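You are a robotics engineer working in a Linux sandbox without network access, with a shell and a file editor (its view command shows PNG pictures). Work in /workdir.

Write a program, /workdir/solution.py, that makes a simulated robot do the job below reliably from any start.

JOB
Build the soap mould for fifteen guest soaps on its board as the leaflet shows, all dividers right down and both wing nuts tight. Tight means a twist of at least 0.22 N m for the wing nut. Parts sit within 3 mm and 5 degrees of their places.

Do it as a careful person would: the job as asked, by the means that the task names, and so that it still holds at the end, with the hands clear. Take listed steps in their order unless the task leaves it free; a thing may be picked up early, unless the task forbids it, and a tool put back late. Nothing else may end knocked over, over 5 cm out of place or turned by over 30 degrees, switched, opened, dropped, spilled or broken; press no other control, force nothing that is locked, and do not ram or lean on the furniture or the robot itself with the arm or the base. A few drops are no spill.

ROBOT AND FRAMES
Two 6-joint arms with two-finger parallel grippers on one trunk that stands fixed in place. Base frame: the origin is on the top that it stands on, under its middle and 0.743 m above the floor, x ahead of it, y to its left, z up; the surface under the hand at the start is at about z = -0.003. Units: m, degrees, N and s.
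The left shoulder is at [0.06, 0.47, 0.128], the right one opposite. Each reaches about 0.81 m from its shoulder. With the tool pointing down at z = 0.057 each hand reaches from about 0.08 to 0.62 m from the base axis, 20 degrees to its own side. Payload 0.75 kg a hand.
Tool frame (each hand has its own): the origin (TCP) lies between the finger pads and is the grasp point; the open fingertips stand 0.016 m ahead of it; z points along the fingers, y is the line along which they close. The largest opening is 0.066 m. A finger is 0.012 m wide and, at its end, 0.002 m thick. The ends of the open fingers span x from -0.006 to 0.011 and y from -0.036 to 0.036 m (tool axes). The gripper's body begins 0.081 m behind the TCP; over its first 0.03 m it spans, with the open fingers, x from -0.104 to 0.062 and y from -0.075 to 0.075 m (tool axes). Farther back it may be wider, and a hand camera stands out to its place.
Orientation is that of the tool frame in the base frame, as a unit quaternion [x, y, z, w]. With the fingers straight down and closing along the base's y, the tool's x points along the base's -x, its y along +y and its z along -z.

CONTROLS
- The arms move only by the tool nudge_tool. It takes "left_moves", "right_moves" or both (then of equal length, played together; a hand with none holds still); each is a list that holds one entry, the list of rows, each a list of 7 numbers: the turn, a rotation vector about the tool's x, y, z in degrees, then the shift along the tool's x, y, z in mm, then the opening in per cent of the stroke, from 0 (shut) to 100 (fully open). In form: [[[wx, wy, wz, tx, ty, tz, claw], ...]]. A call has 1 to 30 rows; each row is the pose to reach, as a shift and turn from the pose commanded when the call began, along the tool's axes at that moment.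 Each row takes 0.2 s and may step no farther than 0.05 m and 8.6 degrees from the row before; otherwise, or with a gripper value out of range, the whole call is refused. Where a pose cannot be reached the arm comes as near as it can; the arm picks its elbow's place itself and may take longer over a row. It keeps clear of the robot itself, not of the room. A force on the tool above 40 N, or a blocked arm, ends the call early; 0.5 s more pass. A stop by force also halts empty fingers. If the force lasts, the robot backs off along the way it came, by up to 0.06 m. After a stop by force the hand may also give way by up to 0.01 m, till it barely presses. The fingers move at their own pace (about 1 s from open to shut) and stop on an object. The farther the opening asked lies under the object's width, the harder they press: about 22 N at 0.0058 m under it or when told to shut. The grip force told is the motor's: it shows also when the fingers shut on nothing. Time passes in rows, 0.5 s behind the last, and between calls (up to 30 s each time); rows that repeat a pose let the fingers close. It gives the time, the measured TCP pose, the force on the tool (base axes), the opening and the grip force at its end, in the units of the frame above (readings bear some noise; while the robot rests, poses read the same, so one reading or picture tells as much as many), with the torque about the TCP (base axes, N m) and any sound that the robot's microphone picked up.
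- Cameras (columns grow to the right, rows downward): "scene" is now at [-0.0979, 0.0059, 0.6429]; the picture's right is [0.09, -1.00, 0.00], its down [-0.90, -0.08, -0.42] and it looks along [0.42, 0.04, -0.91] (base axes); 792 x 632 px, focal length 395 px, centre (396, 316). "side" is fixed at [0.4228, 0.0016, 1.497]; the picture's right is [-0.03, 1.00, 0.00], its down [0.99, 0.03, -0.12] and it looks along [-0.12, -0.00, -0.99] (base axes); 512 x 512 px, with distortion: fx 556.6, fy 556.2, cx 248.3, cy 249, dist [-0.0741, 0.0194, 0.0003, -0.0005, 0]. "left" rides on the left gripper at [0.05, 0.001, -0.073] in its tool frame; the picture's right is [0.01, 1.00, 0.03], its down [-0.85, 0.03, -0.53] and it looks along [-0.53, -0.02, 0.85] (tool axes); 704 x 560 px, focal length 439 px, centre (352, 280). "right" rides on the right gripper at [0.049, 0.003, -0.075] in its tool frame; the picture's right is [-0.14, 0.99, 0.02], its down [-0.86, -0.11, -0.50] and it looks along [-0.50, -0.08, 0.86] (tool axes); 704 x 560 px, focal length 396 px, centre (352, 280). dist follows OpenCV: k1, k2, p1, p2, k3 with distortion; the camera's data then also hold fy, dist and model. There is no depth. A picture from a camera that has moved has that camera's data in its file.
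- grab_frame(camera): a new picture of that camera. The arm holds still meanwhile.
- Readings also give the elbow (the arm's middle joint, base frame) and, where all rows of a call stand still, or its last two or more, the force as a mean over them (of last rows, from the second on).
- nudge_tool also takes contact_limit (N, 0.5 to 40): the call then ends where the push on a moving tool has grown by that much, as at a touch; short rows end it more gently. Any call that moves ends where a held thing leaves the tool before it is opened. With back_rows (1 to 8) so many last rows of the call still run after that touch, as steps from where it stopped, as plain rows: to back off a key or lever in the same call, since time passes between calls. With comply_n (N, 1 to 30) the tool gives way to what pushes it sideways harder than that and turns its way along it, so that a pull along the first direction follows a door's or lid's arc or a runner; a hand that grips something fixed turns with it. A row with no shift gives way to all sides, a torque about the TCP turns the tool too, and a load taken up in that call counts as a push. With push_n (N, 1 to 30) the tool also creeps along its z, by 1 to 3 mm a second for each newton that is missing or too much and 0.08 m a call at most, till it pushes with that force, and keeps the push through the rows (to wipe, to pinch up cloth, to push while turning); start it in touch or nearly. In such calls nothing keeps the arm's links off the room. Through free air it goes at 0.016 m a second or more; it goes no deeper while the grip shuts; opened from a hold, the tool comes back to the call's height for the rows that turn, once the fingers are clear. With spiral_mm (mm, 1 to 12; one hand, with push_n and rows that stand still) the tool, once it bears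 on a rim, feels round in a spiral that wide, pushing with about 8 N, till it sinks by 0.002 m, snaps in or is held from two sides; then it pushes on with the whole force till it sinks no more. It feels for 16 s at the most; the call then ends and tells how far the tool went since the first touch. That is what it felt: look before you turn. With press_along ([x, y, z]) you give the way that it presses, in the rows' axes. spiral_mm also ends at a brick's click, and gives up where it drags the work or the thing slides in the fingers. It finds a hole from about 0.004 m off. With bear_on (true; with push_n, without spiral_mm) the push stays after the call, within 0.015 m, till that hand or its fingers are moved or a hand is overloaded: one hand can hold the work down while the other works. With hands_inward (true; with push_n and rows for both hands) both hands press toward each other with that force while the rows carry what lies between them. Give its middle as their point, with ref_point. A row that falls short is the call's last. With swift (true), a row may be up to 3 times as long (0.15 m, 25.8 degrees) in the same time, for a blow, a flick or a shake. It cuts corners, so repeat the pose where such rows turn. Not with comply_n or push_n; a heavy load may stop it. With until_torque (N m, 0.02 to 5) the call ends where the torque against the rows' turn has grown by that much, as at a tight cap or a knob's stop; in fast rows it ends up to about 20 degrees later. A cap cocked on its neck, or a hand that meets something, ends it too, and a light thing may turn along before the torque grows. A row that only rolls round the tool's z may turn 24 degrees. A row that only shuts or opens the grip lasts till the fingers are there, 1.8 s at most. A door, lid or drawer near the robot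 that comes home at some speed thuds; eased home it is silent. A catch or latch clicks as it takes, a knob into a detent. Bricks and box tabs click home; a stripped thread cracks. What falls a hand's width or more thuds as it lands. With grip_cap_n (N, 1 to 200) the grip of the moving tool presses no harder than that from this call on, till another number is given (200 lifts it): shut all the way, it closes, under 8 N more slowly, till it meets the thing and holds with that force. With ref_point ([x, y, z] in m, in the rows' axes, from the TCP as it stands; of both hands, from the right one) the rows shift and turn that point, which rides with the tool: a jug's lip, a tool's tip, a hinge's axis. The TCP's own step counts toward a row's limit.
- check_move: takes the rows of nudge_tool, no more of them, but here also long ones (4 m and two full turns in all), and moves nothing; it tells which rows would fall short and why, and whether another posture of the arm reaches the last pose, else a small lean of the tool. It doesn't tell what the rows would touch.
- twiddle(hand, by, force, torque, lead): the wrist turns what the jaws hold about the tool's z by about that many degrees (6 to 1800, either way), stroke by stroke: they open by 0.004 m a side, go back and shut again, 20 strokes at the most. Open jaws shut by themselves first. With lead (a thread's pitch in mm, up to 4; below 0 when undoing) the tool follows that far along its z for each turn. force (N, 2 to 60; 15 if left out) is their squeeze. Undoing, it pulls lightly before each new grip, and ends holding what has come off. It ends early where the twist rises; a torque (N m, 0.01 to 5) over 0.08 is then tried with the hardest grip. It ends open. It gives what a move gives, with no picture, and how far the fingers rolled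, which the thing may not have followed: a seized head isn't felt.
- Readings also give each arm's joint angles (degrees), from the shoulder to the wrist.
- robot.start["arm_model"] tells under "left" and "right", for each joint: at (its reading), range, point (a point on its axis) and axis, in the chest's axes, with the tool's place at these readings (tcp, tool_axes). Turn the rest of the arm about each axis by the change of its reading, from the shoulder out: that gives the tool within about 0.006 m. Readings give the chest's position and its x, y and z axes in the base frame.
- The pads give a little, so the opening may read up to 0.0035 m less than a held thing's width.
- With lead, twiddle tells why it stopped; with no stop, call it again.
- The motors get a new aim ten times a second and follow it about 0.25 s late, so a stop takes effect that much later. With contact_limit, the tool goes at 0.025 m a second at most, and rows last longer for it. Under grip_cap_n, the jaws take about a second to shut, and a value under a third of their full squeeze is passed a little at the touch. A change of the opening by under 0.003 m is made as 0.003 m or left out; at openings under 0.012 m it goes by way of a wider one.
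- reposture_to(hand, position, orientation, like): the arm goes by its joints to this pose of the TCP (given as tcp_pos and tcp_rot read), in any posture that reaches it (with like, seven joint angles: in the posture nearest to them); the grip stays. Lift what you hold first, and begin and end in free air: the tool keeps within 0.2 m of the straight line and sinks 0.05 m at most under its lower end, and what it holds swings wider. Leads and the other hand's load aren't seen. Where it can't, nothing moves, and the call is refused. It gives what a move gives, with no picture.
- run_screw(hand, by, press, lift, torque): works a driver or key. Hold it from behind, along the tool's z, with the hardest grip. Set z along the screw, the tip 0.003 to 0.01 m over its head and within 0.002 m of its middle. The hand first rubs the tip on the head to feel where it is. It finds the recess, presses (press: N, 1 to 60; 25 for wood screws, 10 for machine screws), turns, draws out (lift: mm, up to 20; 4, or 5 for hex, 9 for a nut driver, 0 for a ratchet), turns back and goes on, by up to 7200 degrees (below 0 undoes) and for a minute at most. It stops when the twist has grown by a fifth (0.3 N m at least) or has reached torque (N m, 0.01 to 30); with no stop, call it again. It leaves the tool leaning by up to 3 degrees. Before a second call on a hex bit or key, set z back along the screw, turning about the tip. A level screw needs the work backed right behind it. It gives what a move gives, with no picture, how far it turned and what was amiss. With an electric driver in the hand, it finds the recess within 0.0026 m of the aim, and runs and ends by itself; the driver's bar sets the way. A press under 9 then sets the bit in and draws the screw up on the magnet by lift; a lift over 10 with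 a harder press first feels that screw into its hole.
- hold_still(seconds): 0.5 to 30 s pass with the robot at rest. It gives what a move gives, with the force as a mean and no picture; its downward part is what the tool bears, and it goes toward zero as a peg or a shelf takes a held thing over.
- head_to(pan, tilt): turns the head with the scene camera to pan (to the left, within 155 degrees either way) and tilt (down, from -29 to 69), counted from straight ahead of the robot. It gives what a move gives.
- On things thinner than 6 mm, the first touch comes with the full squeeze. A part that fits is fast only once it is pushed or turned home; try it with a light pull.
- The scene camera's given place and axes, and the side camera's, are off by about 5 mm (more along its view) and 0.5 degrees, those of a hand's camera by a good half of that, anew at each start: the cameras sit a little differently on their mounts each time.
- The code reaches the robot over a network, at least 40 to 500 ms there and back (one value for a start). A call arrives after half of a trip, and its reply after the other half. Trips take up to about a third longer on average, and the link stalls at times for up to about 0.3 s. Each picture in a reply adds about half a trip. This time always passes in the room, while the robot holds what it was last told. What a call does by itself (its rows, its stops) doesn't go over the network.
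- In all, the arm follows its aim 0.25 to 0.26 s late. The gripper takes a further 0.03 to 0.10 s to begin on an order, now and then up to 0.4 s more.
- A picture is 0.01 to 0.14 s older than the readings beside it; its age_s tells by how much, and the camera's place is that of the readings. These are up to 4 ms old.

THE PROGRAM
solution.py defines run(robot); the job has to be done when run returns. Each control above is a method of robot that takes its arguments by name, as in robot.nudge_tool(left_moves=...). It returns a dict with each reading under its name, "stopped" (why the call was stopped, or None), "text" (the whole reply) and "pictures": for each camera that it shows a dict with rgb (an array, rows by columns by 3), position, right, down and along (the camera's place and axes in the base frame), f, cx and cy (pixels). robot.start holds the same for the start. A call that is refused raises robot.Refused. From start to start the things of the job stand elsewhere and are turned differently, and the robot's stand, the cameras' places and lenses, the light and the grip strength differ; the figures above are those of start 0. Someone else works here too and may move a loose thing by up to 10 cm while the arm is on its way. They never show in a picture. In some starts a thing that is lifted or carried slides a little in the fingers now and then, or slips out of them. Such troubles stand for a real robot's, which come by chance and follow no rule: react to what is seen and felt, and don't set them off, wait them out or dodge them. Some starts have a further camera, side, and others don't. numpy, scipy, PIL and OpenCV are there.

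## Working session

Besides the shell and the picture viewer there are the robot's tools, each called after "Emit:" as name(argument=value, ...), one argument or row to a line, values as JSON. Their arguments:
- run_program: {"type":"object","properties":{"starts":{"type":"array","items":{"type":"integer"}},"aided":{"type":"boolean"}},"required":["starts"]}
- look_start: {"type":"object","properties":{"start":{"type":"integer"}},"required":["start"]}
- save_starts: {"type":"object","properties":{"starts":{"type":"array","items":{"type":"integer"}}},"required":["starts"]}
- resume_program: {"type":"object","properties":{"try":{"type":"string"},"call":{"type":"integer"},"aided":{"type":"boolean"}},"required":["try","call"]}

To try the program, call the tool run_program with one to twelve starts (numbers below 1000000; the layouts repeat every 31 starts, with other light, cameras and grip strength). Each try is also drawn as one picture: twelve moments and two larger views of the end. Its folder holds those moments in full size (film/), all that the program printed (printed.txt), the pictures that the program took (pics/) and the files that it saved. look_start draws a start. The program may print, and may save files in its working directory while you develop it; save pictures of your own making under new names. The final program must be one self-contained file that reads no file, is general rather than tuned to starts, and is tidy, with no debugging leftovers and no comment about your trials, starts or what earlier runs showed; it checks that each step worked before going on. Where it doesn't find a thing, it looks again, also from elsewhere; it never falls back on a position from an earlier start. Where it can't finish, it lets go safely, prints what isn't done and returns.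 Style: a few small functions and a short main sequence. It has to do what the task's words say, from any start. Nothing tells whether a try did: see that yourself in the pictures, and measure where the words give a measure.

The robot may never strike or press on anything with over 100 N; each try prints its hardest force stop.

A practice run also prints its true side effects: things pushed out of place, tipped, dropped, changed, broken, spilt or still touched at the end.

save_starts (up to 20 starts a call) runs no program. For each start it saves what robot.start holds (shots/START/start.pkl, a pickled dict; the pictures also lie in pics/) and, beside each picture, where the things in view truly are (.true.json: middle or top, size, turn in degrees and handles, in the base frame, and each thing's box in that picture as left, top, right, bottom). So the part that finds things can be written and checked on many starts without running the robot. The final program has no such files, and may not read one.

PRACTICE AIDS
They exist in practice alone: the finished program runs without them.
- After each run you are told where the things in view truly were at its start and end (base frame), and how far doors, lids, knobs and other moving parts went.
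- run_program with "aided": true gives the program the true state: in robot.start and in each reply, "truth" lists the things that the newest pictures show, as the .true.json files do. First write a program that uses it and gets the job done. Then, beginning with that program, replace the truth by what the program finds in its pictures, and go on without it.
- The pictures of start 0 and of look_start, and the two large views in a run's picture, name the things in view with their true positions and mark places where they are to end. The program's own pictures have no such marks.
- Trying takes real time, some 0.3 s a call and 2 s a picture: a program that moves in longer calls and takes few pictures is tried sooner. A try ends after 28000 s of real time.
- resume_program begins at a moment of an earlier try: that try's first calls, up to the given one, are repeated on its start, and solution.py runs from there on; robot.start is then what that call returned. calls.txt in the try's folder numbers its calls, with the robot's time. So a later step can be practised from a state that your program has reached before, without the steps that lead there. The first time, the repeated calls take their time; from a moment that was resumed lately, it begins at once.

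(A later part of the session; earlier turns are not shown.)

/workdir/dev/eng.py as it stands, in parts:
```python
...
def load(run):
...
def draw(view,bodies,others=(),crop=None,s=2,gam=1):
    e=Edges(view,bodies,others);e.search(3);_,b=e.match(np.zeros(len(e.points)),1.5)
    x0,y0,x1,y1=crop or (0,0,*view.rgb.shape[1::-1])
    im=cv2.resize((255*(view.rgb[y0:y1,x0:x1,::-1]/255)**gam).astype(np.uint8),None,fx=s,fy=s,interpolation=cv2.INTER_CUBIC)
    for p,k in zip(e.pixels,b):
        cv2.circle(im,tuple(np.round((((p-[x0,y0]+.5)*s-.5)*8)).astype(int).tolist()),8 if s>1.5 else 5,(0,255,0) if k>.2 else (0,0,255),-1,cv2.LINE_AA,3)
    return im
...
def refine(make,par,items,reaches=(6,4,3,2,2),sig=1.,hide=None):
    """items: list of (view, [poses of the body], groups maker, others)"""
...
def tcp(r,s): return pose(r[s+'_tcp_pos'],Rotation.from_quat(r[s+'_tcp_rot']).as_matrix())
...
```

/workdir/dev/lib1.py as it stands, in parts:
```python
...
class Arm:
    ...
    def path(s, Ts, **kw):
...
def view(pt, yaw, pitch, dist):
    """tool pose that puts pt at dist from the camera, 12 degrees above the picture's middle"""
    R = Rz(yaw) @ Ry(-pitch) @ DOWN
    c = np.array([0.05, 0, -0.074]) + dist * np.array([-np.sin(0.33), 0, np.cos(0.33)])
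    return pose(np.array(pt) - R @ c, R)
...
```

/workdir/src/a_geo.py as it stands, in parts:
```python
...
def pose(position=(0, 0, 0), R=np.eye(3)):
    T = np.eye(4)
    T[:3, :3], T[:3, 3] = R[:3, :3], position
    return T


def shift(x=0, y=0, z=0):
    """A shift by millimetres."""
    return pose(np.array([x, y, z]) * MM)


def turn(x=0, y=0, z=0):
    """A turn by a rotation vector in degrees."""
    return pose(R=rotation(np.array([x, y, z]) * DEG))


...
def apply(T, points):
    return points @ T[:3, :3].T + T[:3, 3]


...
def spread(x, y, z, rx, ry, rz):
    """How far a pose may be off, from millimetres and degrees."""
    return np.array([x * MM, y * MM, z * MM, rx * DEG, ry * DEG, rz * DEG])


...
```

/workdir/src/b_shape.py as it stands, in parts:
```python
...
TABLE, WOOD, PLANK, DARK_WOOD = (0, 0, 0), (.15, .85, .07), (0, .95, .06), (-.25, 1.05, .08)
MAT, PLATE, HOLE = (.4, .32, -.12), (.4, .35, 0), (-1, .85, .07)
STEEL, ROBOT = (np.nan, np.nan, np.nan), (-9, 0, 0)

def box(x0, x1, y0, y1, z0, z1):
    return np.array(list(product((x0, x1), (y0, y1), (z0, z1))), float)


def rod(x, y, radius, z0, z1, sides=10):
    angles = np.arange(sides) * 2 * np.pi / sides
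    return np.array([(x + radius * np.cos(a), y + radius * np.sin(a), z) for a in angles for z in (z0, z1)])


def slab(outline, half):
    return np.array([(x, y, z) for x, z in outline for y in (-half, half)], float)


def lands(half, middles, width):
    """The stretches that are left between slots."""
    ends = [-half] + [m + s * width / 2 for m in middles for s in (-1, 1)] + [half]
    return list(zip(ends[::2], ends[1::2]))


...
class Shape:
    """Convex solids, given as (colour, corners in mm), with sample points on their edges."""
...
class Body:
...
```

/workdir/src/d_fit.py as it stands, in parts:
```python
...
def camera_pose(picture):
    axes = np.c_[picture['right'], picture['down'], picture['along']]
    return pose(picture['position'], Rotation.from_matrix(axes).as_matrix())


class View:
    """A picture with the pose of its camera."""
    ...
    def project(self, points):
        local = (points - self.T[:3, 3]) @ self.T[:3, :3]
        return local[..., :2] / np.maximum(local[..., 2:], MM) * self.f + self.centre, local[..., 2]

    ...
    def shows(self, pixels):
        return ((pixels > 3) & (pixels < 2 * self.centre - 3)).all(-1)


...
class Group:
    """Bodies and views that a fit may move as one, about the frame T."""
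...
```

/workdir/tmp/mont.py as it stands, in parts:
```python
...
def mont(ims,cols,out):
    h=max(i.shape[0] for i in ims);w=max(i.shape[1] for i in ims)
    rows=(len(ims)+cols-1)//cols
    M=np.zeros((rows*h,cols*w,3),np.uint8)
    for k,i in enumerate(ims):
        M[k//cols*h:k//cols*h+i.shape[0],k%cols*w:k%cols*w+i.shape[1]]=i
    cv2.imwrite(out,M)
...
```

View /workdir/start0/pics/000_scene.png

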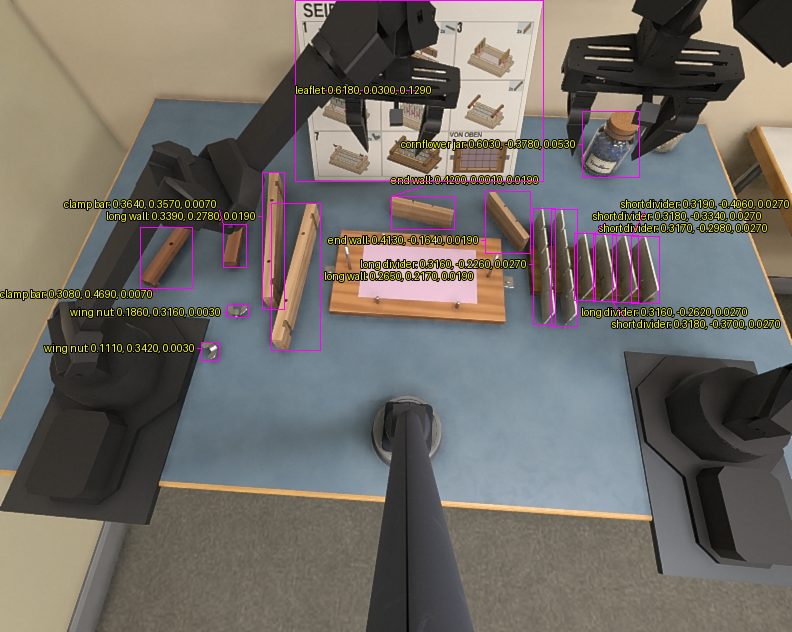

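```bash
cd /workdir && cat dev/g2.py dev/g4.py dev/g6.py dev/vis1.py tmp/mont.py tmp/tab.py; cat dev/an4.py
```

```text
from eng import *
log,V=load('/workdir/runs/005_start0')
C=dict(pickle.load(open('/workdir/tmp/C.pkl','rb')))
N={v['file'].split('/')[-1][:3]:v for v in V}
def board(a,b,h,r,m,px,py,ph,pr,sx,st,sr):
    rr=np.vstack([box(-a+r*(1-np.cos(t)),a-r*(1-np.cos(t)),-b+r*(1-np.cos(t)),b-r*(1-np.cos(t)),-h+r*(1-np.sin(t)),-m-r*(1-np.sin(t))) for t in np.radians([0,30,60,90])])
    return Shape([(PLANK,rr),(MAT,box(-106,106,-57,57,-.02,0))]+[(STEEL,np.r_[rod(x*px,y*py,pr,-m,ph-2.),rod(x*px,y*py,pr-1.2,ph,ph)[::2]]) for x in(-1,1) for y in(-1,1)]+[(STEEL,np.r_[rod(x*sx,0,sr,-m,st-1.5),rod(x*sx,0,sr-1.,st,st)[::2]]) for x in(-1,1)])
b=Body(BOARD,np.eye(4))
W={n:View(v,C[v['file']]) for n,v in N.items() if v['file'] in C and v['cam']!='scene'}
items=[(w,[b],[],[Group([w],w.T,spread(3,3,3,1,1,1))],[]) for w in W.values()]
refine(board,dict(a=155,b=87,h=15,r=1.5,m=.3,px=70,py=66,ph=20,pr=3,sx=126,st=73,sr=2.8),items)
pickle.dump({n:w.T for n,w in W.items()},open('/workdir/tmp/C2.pkl','wb'))
mont([draw(W['090'],[b],crop=(390,130,560,230),s=5),draw(W['026'],[b],crop=(140,60,310,160),s=5)],2,'/workdir/tmp/m.png')
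from eng import *
BLACK=(-1.6,.2,0)
def finger(x0,x1,t0,xa,xb,t1,y0,toe,zt):
    return Shape([(BLACK,np.r_[box(x0,x1,y0,y0+t0,zt,zt)[::2],box(xa,xb,y0+toe,y0+toe+t1,-34,-34)[::2]]),(ROBOT,np.r_[box(xa,xb,y0+toe-1,20,-33,-33)[::2],box(-28,29,-1,22,-45,-75)])])
par=dict(x0=-4,x1=7,t0=2,xa=-20,xb=20,t1=14,y0=0,toe=1,zt=16)
S=finger(**par)
items=[]
for st in(1,3,25):
    log,V=load(f'/workdir/runs/006_start{st}')
    for s in('left','right'):
        X=inv(tcp(log[0]['r'],s))@camera_pose(log[0]['r']['pictures'][s])
        U=[v for v in V if v['cam']==s and log[v['n']].get('tag')=='claw'][:3]
        W=[View(v,X) for v in U];g=Group(W,X,spread(1.5,1.5,1.5,.2,.2,.2))
        for v,w in zip(U,W): items.append((w,v['last'][s+'_opening'],g))
for i in range(31):
    r=pickle.load(open(f'/workdir/shots/{i}/start.pkl','rb'))
    for s in('left','right'):
        X=inv(tcp(r,s))@camera_pose(r['pictures'][s]);w=View(r['pictures'][s],X);items.append((w,r[s+'_opening'],Group([w],X,spread(1.5,1.5,1.5,.2,.2,.2))))
M=np.diag([1.,-1,1,1])
its=[(w,[Body(S,shift(y=o*500)),Body(S,M@shift(y=o*500))],[],[g],[]) for w,o,g in items]
for it in its:
    w=it[0];w.real=w.rgb;w.X=w.T;l=tones(w.rgb)[...,0];w.rgb=cv2.GaussianBlur(np.repeat(np.where(l>np.percentile(l,25)+.55,150,30)[...,None],3,2).astype(np.float32),(0,0),1)
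par=refine(finger,par,its,reaches=(30,20,12,8),sig=3)
for it in its: it[0].rgb=it[0].real
par=refine(finger,par,its,reaches=(6,3,2),sig=3)
G=np.array([sh(gap(it[0].X,it[0].T)) for it in its[18:]]);print(G.mean(0),G.std(0),abs(G).max(0),G[:2])
mont([draw(its[k][0],its[k][1],s=1,gam=.5) for k in(0,2,4,19)],2,'/workdir/tmp/m.png')
from eng import *
log,V=load('/workdir/runs/005_start0')
B,C=pickle.load(open('/workdir/tmp/C3.pkl','rb'))
N={v['file'].split('/')[-1][:3]:v for v in V if v['cam']!='scene'}
BLACK=(-1.6,.2,0)
FINGER=Shape([(ROBOT,np.r_[box(-3,11,-1,3,19,19)[::2],box(-22,22,3,26,-34,-34)[::2]]),(ROBOT,np.r_[box(-20,20,4,25,-33,-33)[::2],box(-28,29,-1,22,-45,-75)])])
M=np.diag([1.,-1,1,1])
W={n:View(N[n],C[n][0]) for n in N}
F={n:[Body(FINGER,C[n][0]@inv(C[n][3])@C[n][2]@m@shift(y=33)) for m in(np.eye(4),M)] for n in N}
th=log[0]['r']['truth'];zt=B[2,3]-.017
sp={'long wall':LONG_WALL,'end wall':END_WALL,'long divider':LONG_DIVIDER,'short divider':SHORT_DIVIDER,'clamp bar':BAR}
P=[]
for t in th:
    if t['name'] in sp:
        b=Body(sp[t['name']],pose([*t['centre'][:2],zt+(.004 if 'div' in t['name'] else 0)],turn(z=t['yaw']+(90 if 'bar' in t['name'] else 0))));b.name=t['name'];P.append(b)
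board=Body(BOARD,B)
good=[n for n in N if C[n][1]]
for b in P:
    best=[]
    T0=b.T
    for fl in((0,180) if 'wall' in b.name else (0,)):
        b.T=T0@turn(z=fl)
        ns=sorted([n for n in N if W[n].shows(W[n].project(b.middle)[0]) and N[n]['last'][N[n]['cam']+'_joint angles'][3]>28],key=lambda n:norm(W[n].T[:3,3]-b.middle))[:6]
        r=fit([W[n] for n in ns],[b],[Group([b],b.T,spread(3,3,2,.01,.01,1))],[o for o in P if o is not b],(12,6,3))
        best.append((r[0][0],fl,b.T))
    print(b.name,[round(x[0],2) for x in best],end=' ');b.T=max(best)[2];print(sh(gap(T0@turn(z=max(best)[1]),b.T)))
for n in N:
    if n not in good:
        T0=W[n].T;r=fit([W[n]],P,[Group([W[n],*F[n]],W[n].T,spread(2,2,2,.3,.3,.3))],F[n]+[board],(12,6,3));print(n,sh(gap(T0,W[n].T)),((r[0]*r[1]).sum()/r[1].sum()).round(2))
pickle.dump(([(b.name,b.T) for b in P],{n:W[n].T for n in N}),open('/workdir/tmp/C4.pkl','wb'))
def go(name,make,par,ns):
    mine=[b for b in P if b.name==name];rest=[b for b in P if b.name!=name]
    G=[Group([b],b.T,spread(1,1,1,.5,.2,.5)) for b in mine]
    return refine(make,par,[(W[n],mine,[],G+[Group([W[n],*F[n]],W[n].T,spread(1,1,1,.2,.2,.2)*(.2 if n in good else 1))],F[n]+rest+[board]) for n in ns],reaches=(4,3,2,2))
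def lw(t,h,gx,gw,gd,hx,hy,hr): return Shape([(WOOD, box(-142, 142, -t, t-gd, 0, h))]+ [(WOOD, box(a, b, t-gd, t, 0, h)) for a, b in lands(142, (-gx, gx), gw)]+ [(HOLE, rod(x, hy, hr, h, h+.02, 14)) for x in (-hx, hx)])
go('long wall',lw,dict(t=9,h=45,gx=112.5,gw=13,gd=5,hx=70,hy=0,hr=3.5),['092','095','097','102','105','107','014','026','016'])
def ew(L,t,h,gx,gw,gd): return Shape([(WOOD, box(-L, L, -t, t-gd, 0, h))]+ [(WOOD, box(a, b, t-gd, t, 0, h)) for a, b in lands(L, (-gx, gx), gw)])
go('end wall',ew,dict(L=61.5,t=6,h=45,gx=19.5,gw=4,gd=4),['048','050','053','014','026','023','021','028','080','075','043'])
def ld(L,t,h,p,gw,gz): return Shape([(PLATE, box(-L, L, -t, t, 0, gz))]+ [(PLATE, box(a, b, -t, t, gz, h)) for a, b in lands(L, np.array([-1.5,-.5,.5,1.5])*p, gw)])
go('long divider',ld,dict(L=109.5,t=1.5,h=52,p=43,gw=4,gz=26),['041','046','043','048','055','038'])
def sd(L,t,h,p,gw,gz): return Shape([(PLATE, box(-L, L, -t, t, gz,h))]+ [(PLATE, box(a, b, -t, t, 0,gz)) for a, b in lands(L, (-p,p), gw)])
go('short divider',sd,dict(L=56.5,t=1.5,h=52,p=19.5,gw=4,gz=26),['041','046','043','055','038'])
def bar(t,h,lip,li,hr): return Shape([(DARK_WOOD, box(-86, 86, -t, t, lip, h)), (HOLE, rod(0, 0, hr, h, h+.02, 14))]+ [(DARK_WOOD, box(s * li, s * 86, -t, t, 0, lip)) for s in (-1, 1)])
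go('clamp bar',bar,dict(t=12,h=21,lip=8,li=77,hr=3.8),['100','095','097','102'])
def cr(n,name,p,s=8,w=50,h=36):
    bs=[b for b in P if b.name==name];c=[(W[n].project(apply(b.T,np.array(p)*[k,1,1]*MM))) for b in bs for k in(1,-1)]
    u=min([x for x in c if W[n].shows(x[0])],key=lambda x:x[1])[0].astype(int);u=np.clip(u,[w,h],[704-w,560-h])
    return draw(W[n],bs,[b for b in P if b not in bs],crop=(u[0]-w,u[1]-h,u[0]+w,u[1]+h),s=5,gam=.8)
mont([cr('097','long wall',(112,6,40)),cr('097','long wall',(112,6,5)),cr('053','end wall',(19,5,38)),cr('053','end wall',(58,0,5)),cr('046','long divider',(64,0,42)),cr('046','long divider',(105,0,5)),cr('055','short divider',(45,0,40)),cr('100','clamp bar',(76,0,8)),cr('048','end wall',(58,0,5))],3,'/workdir/tmp/m.png')
import sys,glob; sys.path.insert(0,'/workdir/dev'); sys.path.insert(0,'/workdir/tmp')
from lib1 import *
from mont import mont
from scipy.optimize import least_squares
def load(run):
    log=pickle.load(open(run+'/log.pkl','rb'))
    files=[f for f in sorted(glob.glob(run+'/pics/*.png'),key=lambda f:int(f.split('/')[-1].split('_')[0])) if '/000_' not in f]
    V=[];last=log[0]['r'];i=0
    for n,e in enumerate(log[1:]):
        if 'clock' in e['r']: last=e['r']
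        for c,p in e['r']['pictures'].items():
            v=dict(p);v['cam']=c;v['file']=files[i];i+=1;assert c in v['file']
            v['T']=pose(p['position'],Rot.from_matrix(np.c_[p['right'],p['down'],p['along']]).as_matrix());v['last']=last;v['n']=n+1
            v['bgr']=cv2.imread(v['file']);v['truth']=e['r'].get('truth');V.append(v)
    return log,V
def proj(v,T,P,f=None):
    Q=(P-T[:3,3])@T[:3,:3]
    return Q[...,:2]/Q[...,2:]*(f or v['f'])+[v['cx']-.5,v['cy']-.5]
def samp(im,uv):
    s=uv.shape[:-1];m=uv.reshape(s[0],-1,2).astype(np.float32)
    return cv2.remap(im,m,None,cv2.INTER_LINEAR,borderMode=cv2.BORDER_REPLICATE).reshape(*s,-1)
def search(v,uv,n,r):
    if 'im' not in v: v['im']=cv2.GaussianBlur(v['bgr'].astype(np.float32),(0,0),0.7)
    o=np.arange(-r-1,r+1.01,.5);t=n@[[0,1],[-1,0]]
    pr=sum(samp(v['im'],uv[:,None]+o[:,None]*n[:,None]+k*t[:,None]) for k in(-1,0,1))/3
    g=np.linalg.norm(pr[:,2:]-pr[:,:-2],axis=2);o=o[1:-1]
    k=g[:,1:-1].argmax(1)+1;i=np.arange(len(k))
    a,b,c=g[i,k-1],g[i,k],g[i,k+1]
    d=o[k]+.25*(a-c)/np.minimum(a-2*b+c,-1e-6)
    ok=(b>6)&(b>=a)&(b>=c)&(pr.max(2).min(1)>55)
    return d,ok,b
def ray(v,T,uv):
    d=T[:3,:3]@np.r_[(np.array(uv)-[v['cx']-.5,v['cy']-.5])/v['f'],1];return T[:3,3],d
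def onz(v,T,uv,z):
    o,d=ray(v,T,uv);return o+d*(z-o[2])/d[2]
def pinkf(v):
    L=np.log(cv2.GaussianBlur(v['bgr'],(0,0),1.5).astype(float)+8)
    c=L[...,2]-L[...,0];g=L[...,1]-(L[...,0]+L[...,2])/2;l=L.mean(2)
    m=((l>np.percentile(l,92)-.3)&(g<np.percentile(g,5)+.05)&(c>-.05)&(c<.4)).astype(np.uint8)
    n,lab,st,_=cv2.connectedComponentsWithStats(cv2.morphologyEx(m,cv2.MORPH_OPEN,np.ones((5,5))))
    m=(lab==1+st[1:,4].argmax()).astype(np.float32)
    dark=v['bgr'].max(2)<60
    return np.repeat((cv2.GaussianBlur(m,(0,0),1)*100+100*~dark)[...,None],3,2).astype(np.float32)
def rect(a,b,z,N=30,m=.008):
    P=[];D=[]
    for s in(-1,1):
        for t in np.linspace(-1,1,N): P.append([t*(a-m),s*b,z]);D.append([1,0,0])
        for t in np.linspace(-1,1,N): P.append([s*a,t*(b-m),z]);D.append([0,1,0])
    return np.array(P),np.array(D,float)
def upd(T,x): return T@pose(x[:3],rotm(x[3:]))
def meas(v,T,P,D,r,w=None):
    uv=proj(v,T,P);t=proj(v,T,P+D*1e-4)-uv;t/=np.linalg.norm(t,axis=1)[:,None];n=t@[[0,1],[-1,0]]
    d,ok,g=search(w or v,uv,n,r);H,W=v['bgr'].shape[:2]
    e=uv+d[:,None]*n
    ok&=(e>3).all(1)&(e<[W-4,H-4]).all(1)
    return e,n,ok
def matfit(v,T,rs=(45,35,25,15,8,4,2,2)):
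    w={'im':pinkf(v)};P,D=rect(.106,.057,0,60)
    for r in rs:
        e,n,ok=meas(v,T,P,D,r,w if r>3 else None)
        f=lambda x:np.r_[((proj(v,upd(T,x),P)-e)*n).sum(1)[ok],x[:3]*r*100,x[3:]*r*2]
        s=least_squares(f,np.zeros(6),loss='soft_l1' if r>3 else 'cauchy',f_scale=r/6);T=upd(T,s.x)
    return T,np.median(abs(s.fun)),ok.sum()
def tcp(r,s): return pose(r[s+'_tcp_pos'],Rot.from_quat(r[s+'_tcp_rot']).as_matrix())
def campose(p): return pose(p['position'],Rot.from_matrix(np.c_[p['right'],p['down'],p['along']]).as_matrix())
import cv2,numpy as np,sys
def mont(ims,cols,out):
    h=max(i.shape[0] for i in ims);w=max(i.shape[1] for i in ims)
    rows=(len(ims)+cols-1)//cols
    M=np.zeros((rows*h,cols*w,3),np.uint8)
    for k,i in enumerate(ims):
        M[k//cols*h:k//cols*h+i.shape[0],k%cols*w:k%cols*w+i.shape[1]]=i
    cv2.imwrite(out,M)
if __name__=='__main__':
    mont([cv2.imread(f) for f in sys.argv[3:]],int(sys.argv[2]),sys.argv[1])
import json,glob,pickle
ab={'long wall':'LW','end wall':'EW','long divider':'LD','short divider':'SD','clamp bar':'CB','wing nut':'WN','leaflet':'LF'}
for i in range(31):
    seen={}
    for f in glob.glob(f'shots/{i}/pics/*.true.json'):
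        for t in json.load(open(f))['things']:
            seen[(t['name'],tuple(t['centre']))]=t
    s=pickle.load(open(f'shots/{i}/start.pkl','rb'))
    out=[]
    cnt={}
    for k in sorted(seen):
        t=seen[k]
        n=ab.get(k[0])
        if n is None: continue
        cnt[n]=cnt.get(n,0)+1
        if n in('SD','LD') and cnt[n]>1: continue
        if n=='SD': continue
        out.append(f"{n}({t['centre'][0]*1000:.0f},{t['centre'][1]*1000:.0f},{t['yaw']:.0f}{',t%d'%t['tilt'] if t['tilt'] else ''})")
    print(i,t['foot_top_z'][0],' '.join(out))
from vis1 import *
log,V=load('/workdir/runs/005_start0')
C=dict(pickle.load(open('/workdir/tmp/C.pkl','rb')))
B=pose([.2868,-.0007,.012],Rz(91.55))
def upd(T,x): return T@pose(x[:3],rotm(x[3:]))
np.set_printoptions(formatter={'float':lambda x:'%6.2f'%x})
for s in('left','right'):
    k=Kin(log[0]['r'],s);U=[v for v in V if v['cam']==s and v['file'] in C]
    Xs=[inv(pose(v['last'][s+'_tcp_pos'],Rot.from_quat(v['last'][s+'_tcp_rot']).as_matrix()))@v['T'] for v in U]
    X=pose(np.mean([x[:3,3] for x in Xs],0),Rot.from_matrix([x[:3,:3] for x in Xs]).mean().as_matrix())
    print('mount',X[:3,3]*1000,np.std([x[:3,3] for x in Xs],0)*1000,np.degrees(np.std([rotvec(X[:3,:3].T@x[:3,:3]) for x in Xs],0)))
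    for v in U:
        v['qj']=np.radians(v['last'][s+'_joint angles'])[J6]
        v['q']=k.ik(v['T']@inv(X),v['qj'])
    print('q-qj',np.degrees(np.median([abs(v['q']-v['qj']) for v in U],0)))
    for key in('q','qj'):
      for name,sg in [('off',[1]*6+[.003]*3+[.005]*3+[.01]*6+[1e-6]*12),('off+base',[1]*6+[.003]*3+[.005]*3+[1]*6+[1e-6]*12),('off+base+mount',[1]*18+[1e-6]*12),('off+grav',[1]*6+[.003]*3+[.005]*3+[.01]*6+[1]*6+[1e-6]*6),('off+gain',[1]*6+[.003]*3+[.005]*3+[.01]*6+[1e-6]*6+[1]*6),('all',[1]*30)]:
        def grav(q):
            T,J=k.fk(q,True);return -J[2]
        def res(x):
            out=[]
            for v in U:
                q=v[key];T=upd(k.fk(q+x[:6]+x[18:24]*grav(q)+x[24:30]*(q-k.q0))@X,x[6:12]);W=upd(B,x[12:18])@C[v['file']]
                out.append(np.r_[(T-W)[:3,3]*1000,np.degrees(rotvec(T[:3,:3]@W[:3,:3].T))])
            return np.array(out)
        r=least_squares(lambda x:np.r_[(res(x)*[1,1,1,3,3,3]).ravel(),x/sg],np.zeros(30))
        x=r.x
        print(s,key,name,'rms',res(x).std(0));
        if key=='q':print('    off',np.degrees(x[:6]),'mnt',x[6:9]*1e3,np.degrees(x[9:12]),'B',x[12:15]*1e3,np.degrees(x[15:18]),'\n    g',np.degrees(x[18:24]),'gain%',x[24:]*100)
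        if name=='off+grav' and key=='q':
            for v in U:
                W=upd(B,x[12:18])@C[v['file']]@inv(upd(X,x[6:12]));print('      ',np.degrees(k.ik(W,v['q'])-v['q']),np.degrees(v['q']))
```

```bash
cd /workdir && cat shots/0/pics/000_scene.true.json | head -c 2500; echo; ls shots/0/pics; python3 -c "
import sys;sys.path.insert(0,'tmp')
from mont import mont
import cv2
ims=[cv2.imread('runs/005_start0/pics/%d_left.png'%k) for k in (102,105,107)]
mont(ims,3,'tmp/m.png')
"
```

```text
{"time_s": 0.0, "things": [{"name": "long wall", "centre": [0.265, 0.217, 0.019], "size": [0.284, 0.018, 0.045], "yaw": -2.0, "tilt": 0, "foot_top_z": [-0.003, 0.042], "box": [271, 203, 320, 350]}, {"name": "end wall", "centre": [0.42, 0.001, 0.019], "size": [0.123, 0.012, 0.045], "yaw": 78.0, "tilt": 0, "foot_top_z": [-0.003, 0.042], "box": [391, 196, 454, 229]}, {"name": "long wall", "centre": [0.339, 0.278, 0.019], "size": [0.284, 0.018, 0.045], "yaw": 10.0, "tilt": 0, "foot_top_z": [-0.003, 0.042], "box": [262, 172, 284, 309]}, {"name": "end wall", "centre": [0.413, -0.164, 0.019], "size": [0.123, 0.012, 0.045], "yaw": 31.0, "tilt": 0, "foot_top_z": [-0.003, 0.042], "box": [485, 191, 530, 253]}, {"name": "long divider", "centre": [0.316, -0.226, 0.027], "size": [0.219, 0.003, 0.052], "yaw": 1.0, "tilt": 0, "foot_top_z": [0.001, 0.053], "box": [533, 208, 555, 324]}, {"name": "long divider", "centre": [0.316, -0.262, 0.027], "size": [0.219, 0.003, 0.052], "yaw": 1.0, "tilt": 0, "foot_top_z": [0.001, 0.053], "box": [551, 209, 577, 326]}, {"name": "short divider", "centre": [0.317, -0.298, 0.027], "size": [0.113, 0.003, 0.052], "yaw": 1.0, "tilt": 0, "foot_top_z": [0.001, 0.053], "box": [574, 233, 595, 300]}, {"name": "short divider", "centre": [0.318, -0.334, 0.027], "size":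 [0.113, 0.003, 0.052], "yaw": 1.0, "tilt": 0, "foot_top_z": [0.001, 0.053], "box": [593, 234, 616, 301]}, {"name": "short divider", "centre": [0.318, -0.37, 0.027], "size": [0.113, 0.003, 0.052], "yaw": 1.0, "tilt": 0, "foot_top_z": [0.001, 0.053], "box": [612, 235, 638, 302]}, {"name": "short divider", "centre": [0.319, -0.406, 0.027], "size": [0.113, 0.003, 0.052], "yaw": 1.0, "tilt": 0, "foot_top_z": [0.001, 0.053], "box": [631, 236, 659, 303]}, {"name": "clamp bar", "centre": [0.364, 0.357, 0.007], "size": [0.024, 0.172, 0.021], "yaw": 95.0, "tilt": 0, "foot_top_z": [-0.003, 0.018], "box": [223, 224, 246, 267]}, {"name": "clamp bar", "centre": [0.308, 0.469, 0.007], "size": [0.024, 0.172, 0.021], "yaw": 76.0, "tilt": 0, "foot_top_z": [-0.003, 0.018], "box": [140, 227, 192, 288]}, {"name": "wing nut", "centre": [0.111, 0.342, 0.003], "size": [0.036, 0.014, 0.021], "yaw": -139.0, "tilt": 90, "foot_top_z": [-0.003, 0.01], "box": [201, 342, 219, 360]}, {"name": "wing nut", "centre": [0.186, 0.316, 0.003], "size": [0.036, 0.014, 0.021], "yaw": 96.0, "tilt": 90, "foot_top_z": [-0.003, 0.01], "box": [227, 305, 248, 317]}, {"name": "leaflet", "centre": [0.618, 0.03, 0.129], "size": [0.42,
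000_left.json
000_left.png
000_left.true.json
000_right.json
000_right.png
000_right.true.json
000_scene.json
000_scene.png
000_scene.true.json
000_side.json
000_side.png
000_side.true.json
```

View /workdir/tmp/m.png

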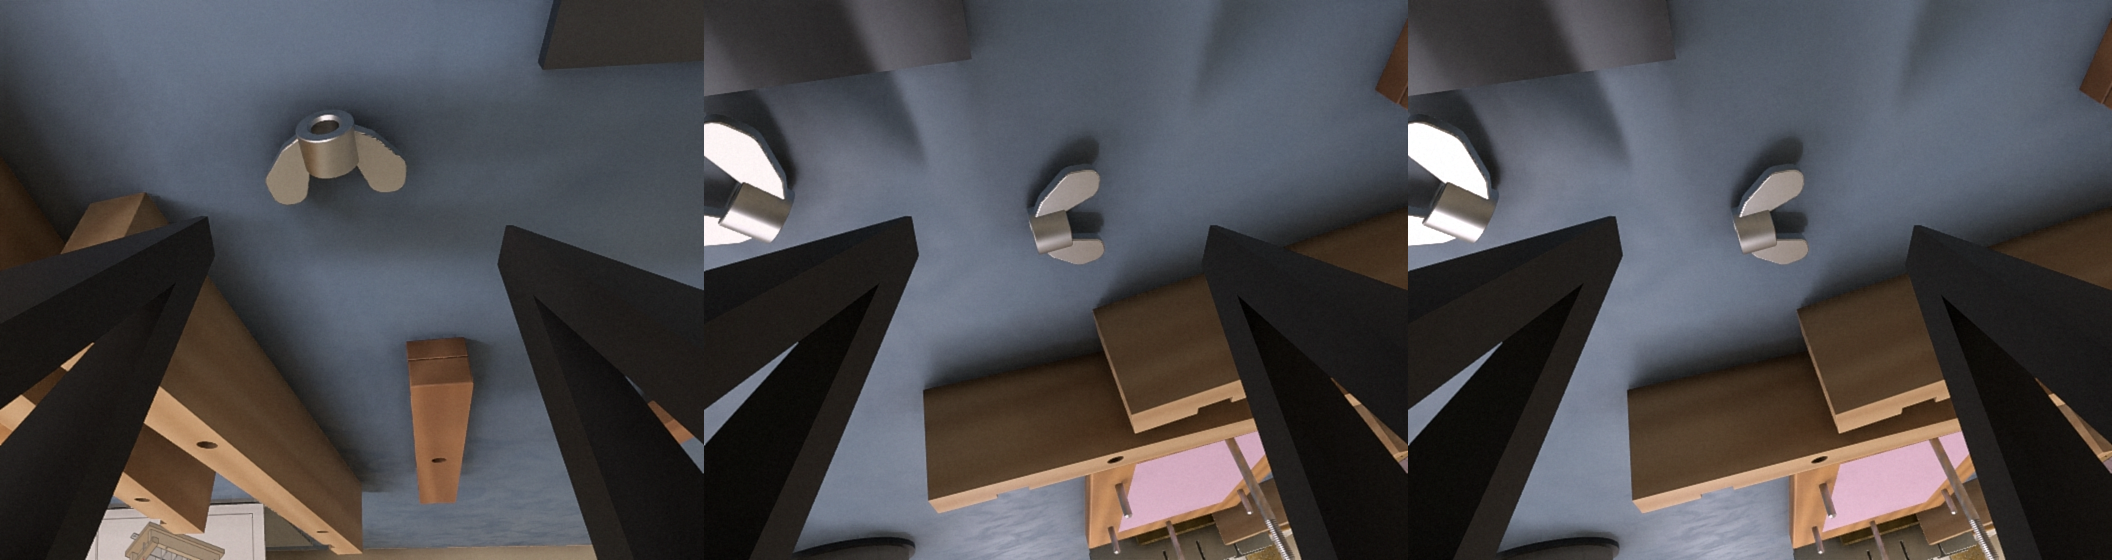

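```bash
cd /workdir && python3 - <<'E'
import re
s=open('src/b_shape.py').read()
s=s.replace("STEEL, ROBOT = (np.nan, np.nan, np.nan), (-9, 0, 0)","BLACK, STEEL, UNSEEN = (-1.6, .2, 0), (np.nan, np.nan, np.nan), (-9, 0, 0)")
open('src/b_shape.py','w').write(s)
E
cat > src/c_parts.py <<'E'
CROSSINGS, LANES, STUDS, STUD_TOP, BOARD_HEIGHT = (-64.5, -21.5, 21.5, 64.5), (-19.5, 19.5), (-127, 127), 73, 17
BOARD = Shape([(PLANK, box(-154.3, 154.3, -87.3, 87.3, -16.2, -.5)), (MAT, box(-106, 106, -57, 57, -.02, 0))]
              + [(STEEL, rod(x, y, 3, 0, 21)) for x in (-70, 70) for y in (-67, 67)]
              + [(STEEL, rod(x, 0, 3, 0, STUD_TOP)) for x in STUDS]
              + [(UNSEEN, box(s * 154, s * 178, -13, 13, -17, -2)) for s in (-1, 1)])
LONG_WALL = Shape([(WOOD, box(-142, 142, -9, 4, 0, 45))]
                  + [(WOOD, box(a, b, 4, 9, 0, 45)) for a, b in lands(142, (-112, 112), 13)]
                  + [(HOLE, rod(x, -1, 3.5, 45, 45.02, 14)) for x in (-70, 70)])
END_WALL = Shape([(WOOD, box(-61.5, 61.5, -6, 2, 0, 45))]
                 + [(WOOD, box(a, b, 2, 6, 0, 45)) for a, b in lands(61.5, LANES, 4)])
LONG_DIVIDER = Shape([(PLATE, box(-109.5, 109.5, -1.5, 1.5, 0, 25.5))]
                     + [(PLATE, box(a, b, -1.5, 1.5, 25.5, 52)) for a, b in lands(109.5, CROSSINGS, 4)])
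SHORT_DIVIDER = Shape([(PLATE, box(-56.5, 56.5, -1.5, 1.5, 26.5, 52))]
                      + [(PLATE, box(a, b, -1.5, 1.5, 0, 26.5)) for a, b in lands(56.5, LANES, 4)])
BAR = Shape([(DARK_WOOD, box(-86, 86, -12, 12, 9, 21)), (HOLE, rod(0, 0, 3.8, 21, 21.02, 14))]
            + [(DARK_WOOD, box(s * 77, s * 86, -12, 12, 0, 9)) for s in (-1, 1)])
FINGER = Shape([(BLACK, np.r_[box(-1.2, 8.9, 0, 1.6, 17.2, 17.2), box(-19.6, 19, 5, 24.3, -34, -34)][::2]),
                (UNSEEN, np.r_[box(-19.6, 19, 4, 20, -33, -33)[::2], box(-28, 29, -1, 22, -45, -81)])])
HAND = Shape([(UNSEEN, box(-24, 22, -75, 75, -105, -75)), (UNSEEN, box(22, 62, -14, 14, -110, -78)),
              (UNSEEN, box(-104, -24, -23, 23, -135, -98)), (UNSEEN, box(-30, 30, -35, 35, -225, -105))])


E
cat > dev/h1.py <<'E'
from eng import *
log,V=load('/workdir/runs/006_start1')
ims=[]
print([(v['file'][-14:],log[v['n']].get('tag')) for v in V])
def wire(view,bodies,s=1,gam=.5):
    im=(255*(view.rgb[...,::-1]/255)**gam).astype(np.uint8).copy()
    for b in bodies:
        p,f=view.project(apply(b.T,b.shape.points))
        for q in p[f>.02]: cv2.circle(im,tuple(int(x) for x in q),1,(0,255,0),-1)
    return im
M=np.diag([1.,-1,1,1])
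for v in V[-9:]:
    if v['cam']=='scene': continue
    o='left' if v['cam']=='right' else 'right'
    T=tcp(v['last'],o);op=v['last'][o+'_opening']
    w=View(v,camera_pose(v))
    ims.append(wire(w,[Body(HAND,T)]+[Body(FINGER,T@m@shift(y=op*500)) for m in(np.eye(4),M)]))
mont(ims[:6],3,'/workdir/tmp/m.png')
E
cd dev && OMP_NUM_THREADS=1 python3 h1.py
```

```text
[('/004_scene.png', None), ('/007_right.png', 'claw'), ('/010_right.png', 'claw'), ('/012_right.png', 'claw'), ('/014_right.png', 'claw'), ('/017_right.png', 'claw'), ('/019_right.png', 'rest'), ('/021_right.png', 'rest'), ('/023_right.png', 'rest'), ('/026_right.png', 'rest'), ('/030_right.png', 'steppic'), ('/032_right.png', 'steppic'), ('/034_right.png', 'steppic'), ('/036_right.png', 'steppic'), ('/039_right.png', 'steppic'), ('/041_right.png', 'steppic'), ('/043_right.png', 'steppic'), ('/045_right.png', 'steppic'), ('/048_right.png', 'steppic'), ('/050_right.png', 'steppic'), ('/052_right.png', 'steppic'), ('/054_right.png', 'steppic'), ('/057_right.png', 'steppic'), ('/059_right.png', 'steppic'), ('/061_right.png', 'steppic'), ('/063_right.png', 'steppic'), ('/066_right.png', 'steppic'), ('/068_right.png', 'steppic'), ('/070_right.png', 'steppic'), ('/072_right.png', 'steppic'), ('/075_right.png', 'steppic'), ('/077_right.png', 'steppic'), ('/079_right.png', 'steppic'), ('/081_right.png', 'steppic'), ('/084_right.png', 'steppic'), ('/086_right.png', 'steppic'), ('/088_right.png', 'steppic'), ('/090_right.png', 'steppic'), ('/145_right.png', 'ditherpic'), ('/149_right.png', 'ditherpic'), ('/153_right.png', 'ditherpic'), ('/157_right.png', 'ditherpic'), ('/160_right.png', 'ditherpic'), ('/164_right.png', 'ditherpic'), ('s/169_left.png', 'claw'), ('s/171_left.png', 'claw'), ('s/173_left.png', 'claw'), ('s/176_left.png',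 'claw'), ('s/178_left.png', 'claw'), ('s/180_left.png', 'rest'), ('s/182_left.png', 'rest'), ('s/184_left.png', 'rest'), ('s/187_left.png', 'rest'), ('/285_right.png', 'hand'), ('/287_right.png', 'hand'), ('/289_right.png', 'hand'), ('/291_right.png', 'hand')]
```

View /workdir/tmp/m.png

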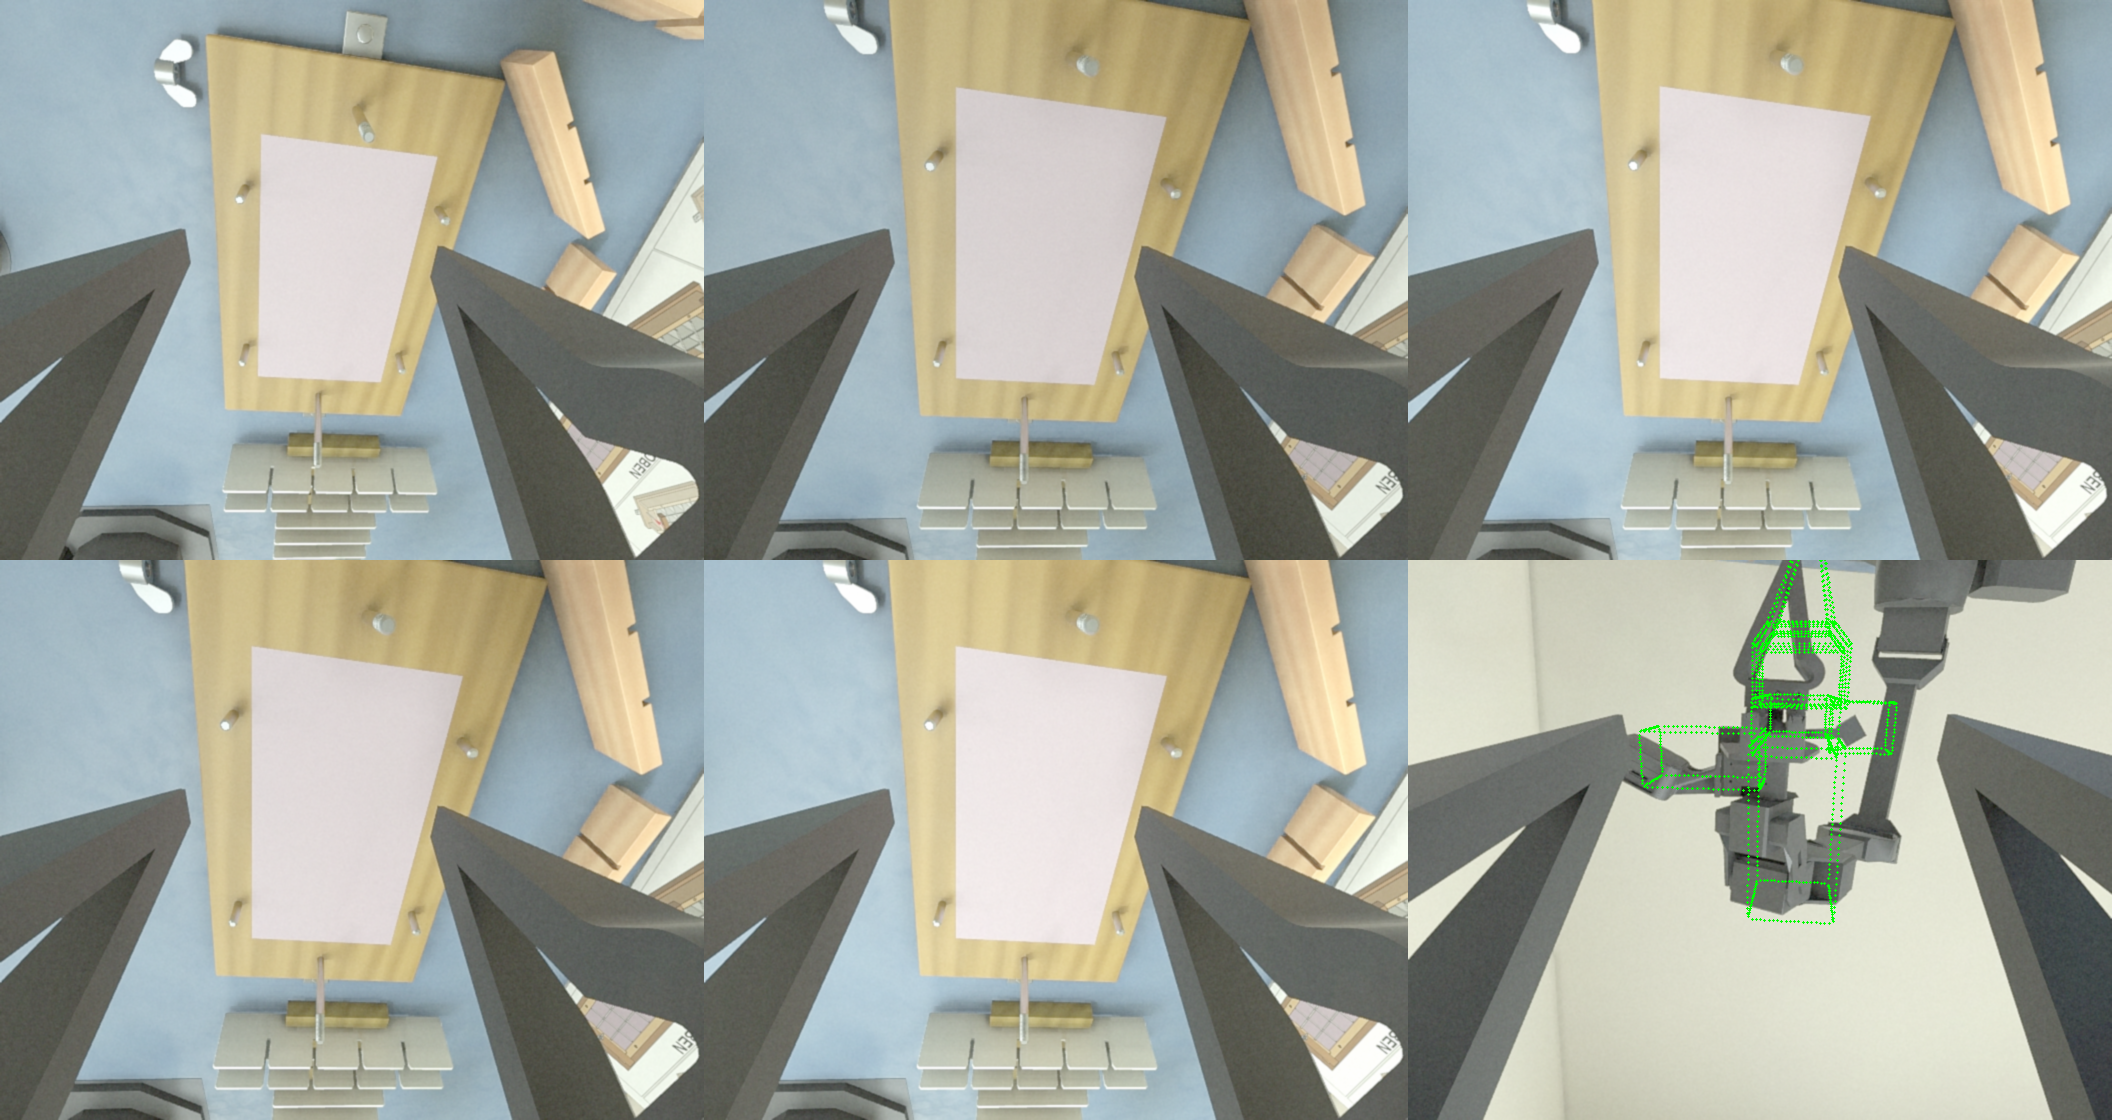

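```bash
cd /workdir && cat >> dev/eng.py <<'E'
def wire(view,bodies,gam=.6,col=(0,255,0)):
    im=(255*(view.rgb[...,::-1]/255)**gam).astype(np.uint8).copy()
    for b in bodies:
        p,f=view.project(apply(b.T,b.shape.points))
        for q in p[(f>.02)&view.shows(p)]: im[int(q[1]+.5),int(q[0]+.5)]=col
    return im
E
cat > dev/h1.py <<'E'
from eng import *
log,V=load('/workdir/runs/006_start1')
ims=[]
M=np.diag([1.,-1,1,1])
for v in V[-4:]:
    o='left' if v['cam']=='right' else 'right'
    T=tcp(v['last'],o);op=v['last'][o+'_opening']
    w=View(v,camera_pose(v)@turn(y=2.7))
    im=wire(w,[Body(HAND,T)]+[Body(FINGER,T@m@shift(y=op*500)) for m in(np.eye(4),M)],.5)
    u=w.project(apply(T,np.array([0,0,-.1])))[0].astype(int);u=np.clip(u,[170,180],[704-170,560-180])
    ims.append(im[u[1]-180:u[1]+180,u[0]-170:u[0]+170])
log,V=load('/workdir/runs/005_start0')
P,C=pickle.load(open('/workdir/tmp/C4.pkl','rb'));zt=P[0][1][2,3]
N={v['file'].split('/')[-1][:3]:v for v in V if v['cam']!='scene'}
W={n:View(N[n],C[n]) for n in('102','105','107')}
def nut(r,h,t,z0,x1,z1,x2,z2,x3,z3,x4,z4,x5,z5,z6):
    return Shape([(STEEL,rod(0,0,r,0,h,16))]+[(STEEL,slab([(s*6.5,z0),(s*x1,z1),(s*x2,z2),(s*x3,z3),(s*x4,z4),(s*x5,z5),(s*6.5,z6)],t)) for s in(1,-1)])
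par=dict(r=7,h=11,t=1.3,z0=1,x1=14,z1=7,x2=18,z2=15,x3=17,z3=19.5,x4=13.5,z4=21,x5=10.5,z5=19,z6=10)
S=nut(**par)
ns=[Body(S,pose([.111,.342,zt+.007],turn(z=-139))@turn(x=90)@shift(z=-10.5)),Body(S,pose([.186,.316,zt+.007],turn(z=96))@turn(x=90)@shift(z=-10.5))]
for b,vs in zip(ns,(['102','105'],['105'])):
    best=[];T0=b.T
    for fl in(0,180):
      for dx,dz in product((-4,0,4),(-4,0,4)):
        b.T=T0@shift(dx,0,10.5+dz)@turn(y=fl)@shift(z=-10.5)
        r=fit([W[vs[0]]],[b],[Group([b],b.T,spread(3,.1,3,1,5,2))],[],(10,5,3));best.append((r[0][0],len(best),b.T))
    b.T=max(best)[2];print(max(best)[:2])
G=[Group([b],b.T,spread(1,.3,1,2,2,3)) for b in ns]
par=refine(nut,par,[(W['102'],ns[:1],[],G,[]),(W['105'],ns[1:],[],G,[])])
for n,b in(('102',ns[0]),('105',ns[1])):
    u=W[n].project(b.middle)[0].astype(int);h=85 if n=='102' else 56
    ims.append(cv2.resize(draw(W[n],[b],crop=(u[0]-h,u[1]-h,u[0]+h,u[1]+h),s=3),(340,340)))
    ims.append(cv2.resize(N[n]['rgb'][u[1]-h:u[1]+h,u[0]-h:u[0]+h,::-1],(340,340),interpolation=cv2.INTER_CUBIC));print(b.T)
mont(ims,4,'/workdir/tmp/m.png')
E
cd dev && OMP_NUM_THREADS=1 python3 h1.py
```

```text
(np.float64(0.0), 17)
(np.float64(0.6146010186757215), 2)
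r=5.98(0.09) h=10.12(0.10) t=0.10(0.09) z0=0.53(0.35) x1=13.93(0.54) z1=6.63(0.55) x2=18.47(0.29) z2=12.92(0.35) x3=17.31(0.30) z3=19.17(0.27) x4=14.25(0.34) z4=20.64(0.16) x5=9.24(0.22) z5=19.47(0.17) z6=11.65(0.51) res 0.2 share 0.84
[[ 0.75  0.    0.66  0.1 ]
 [ 0.66 -0.   -0.75  0.35]
 [-0.    1.   -0.   -0.  ]
 [ 0.    0.    0.    1.  ]]
[[-0.11 -0.    0.99  0.18]
 [ 0.99 -0.02  0.11  0.31]
 [ 0.02  1.    0.   -0.  ]
 [ 0.    0.    0.    1.  ]]
```

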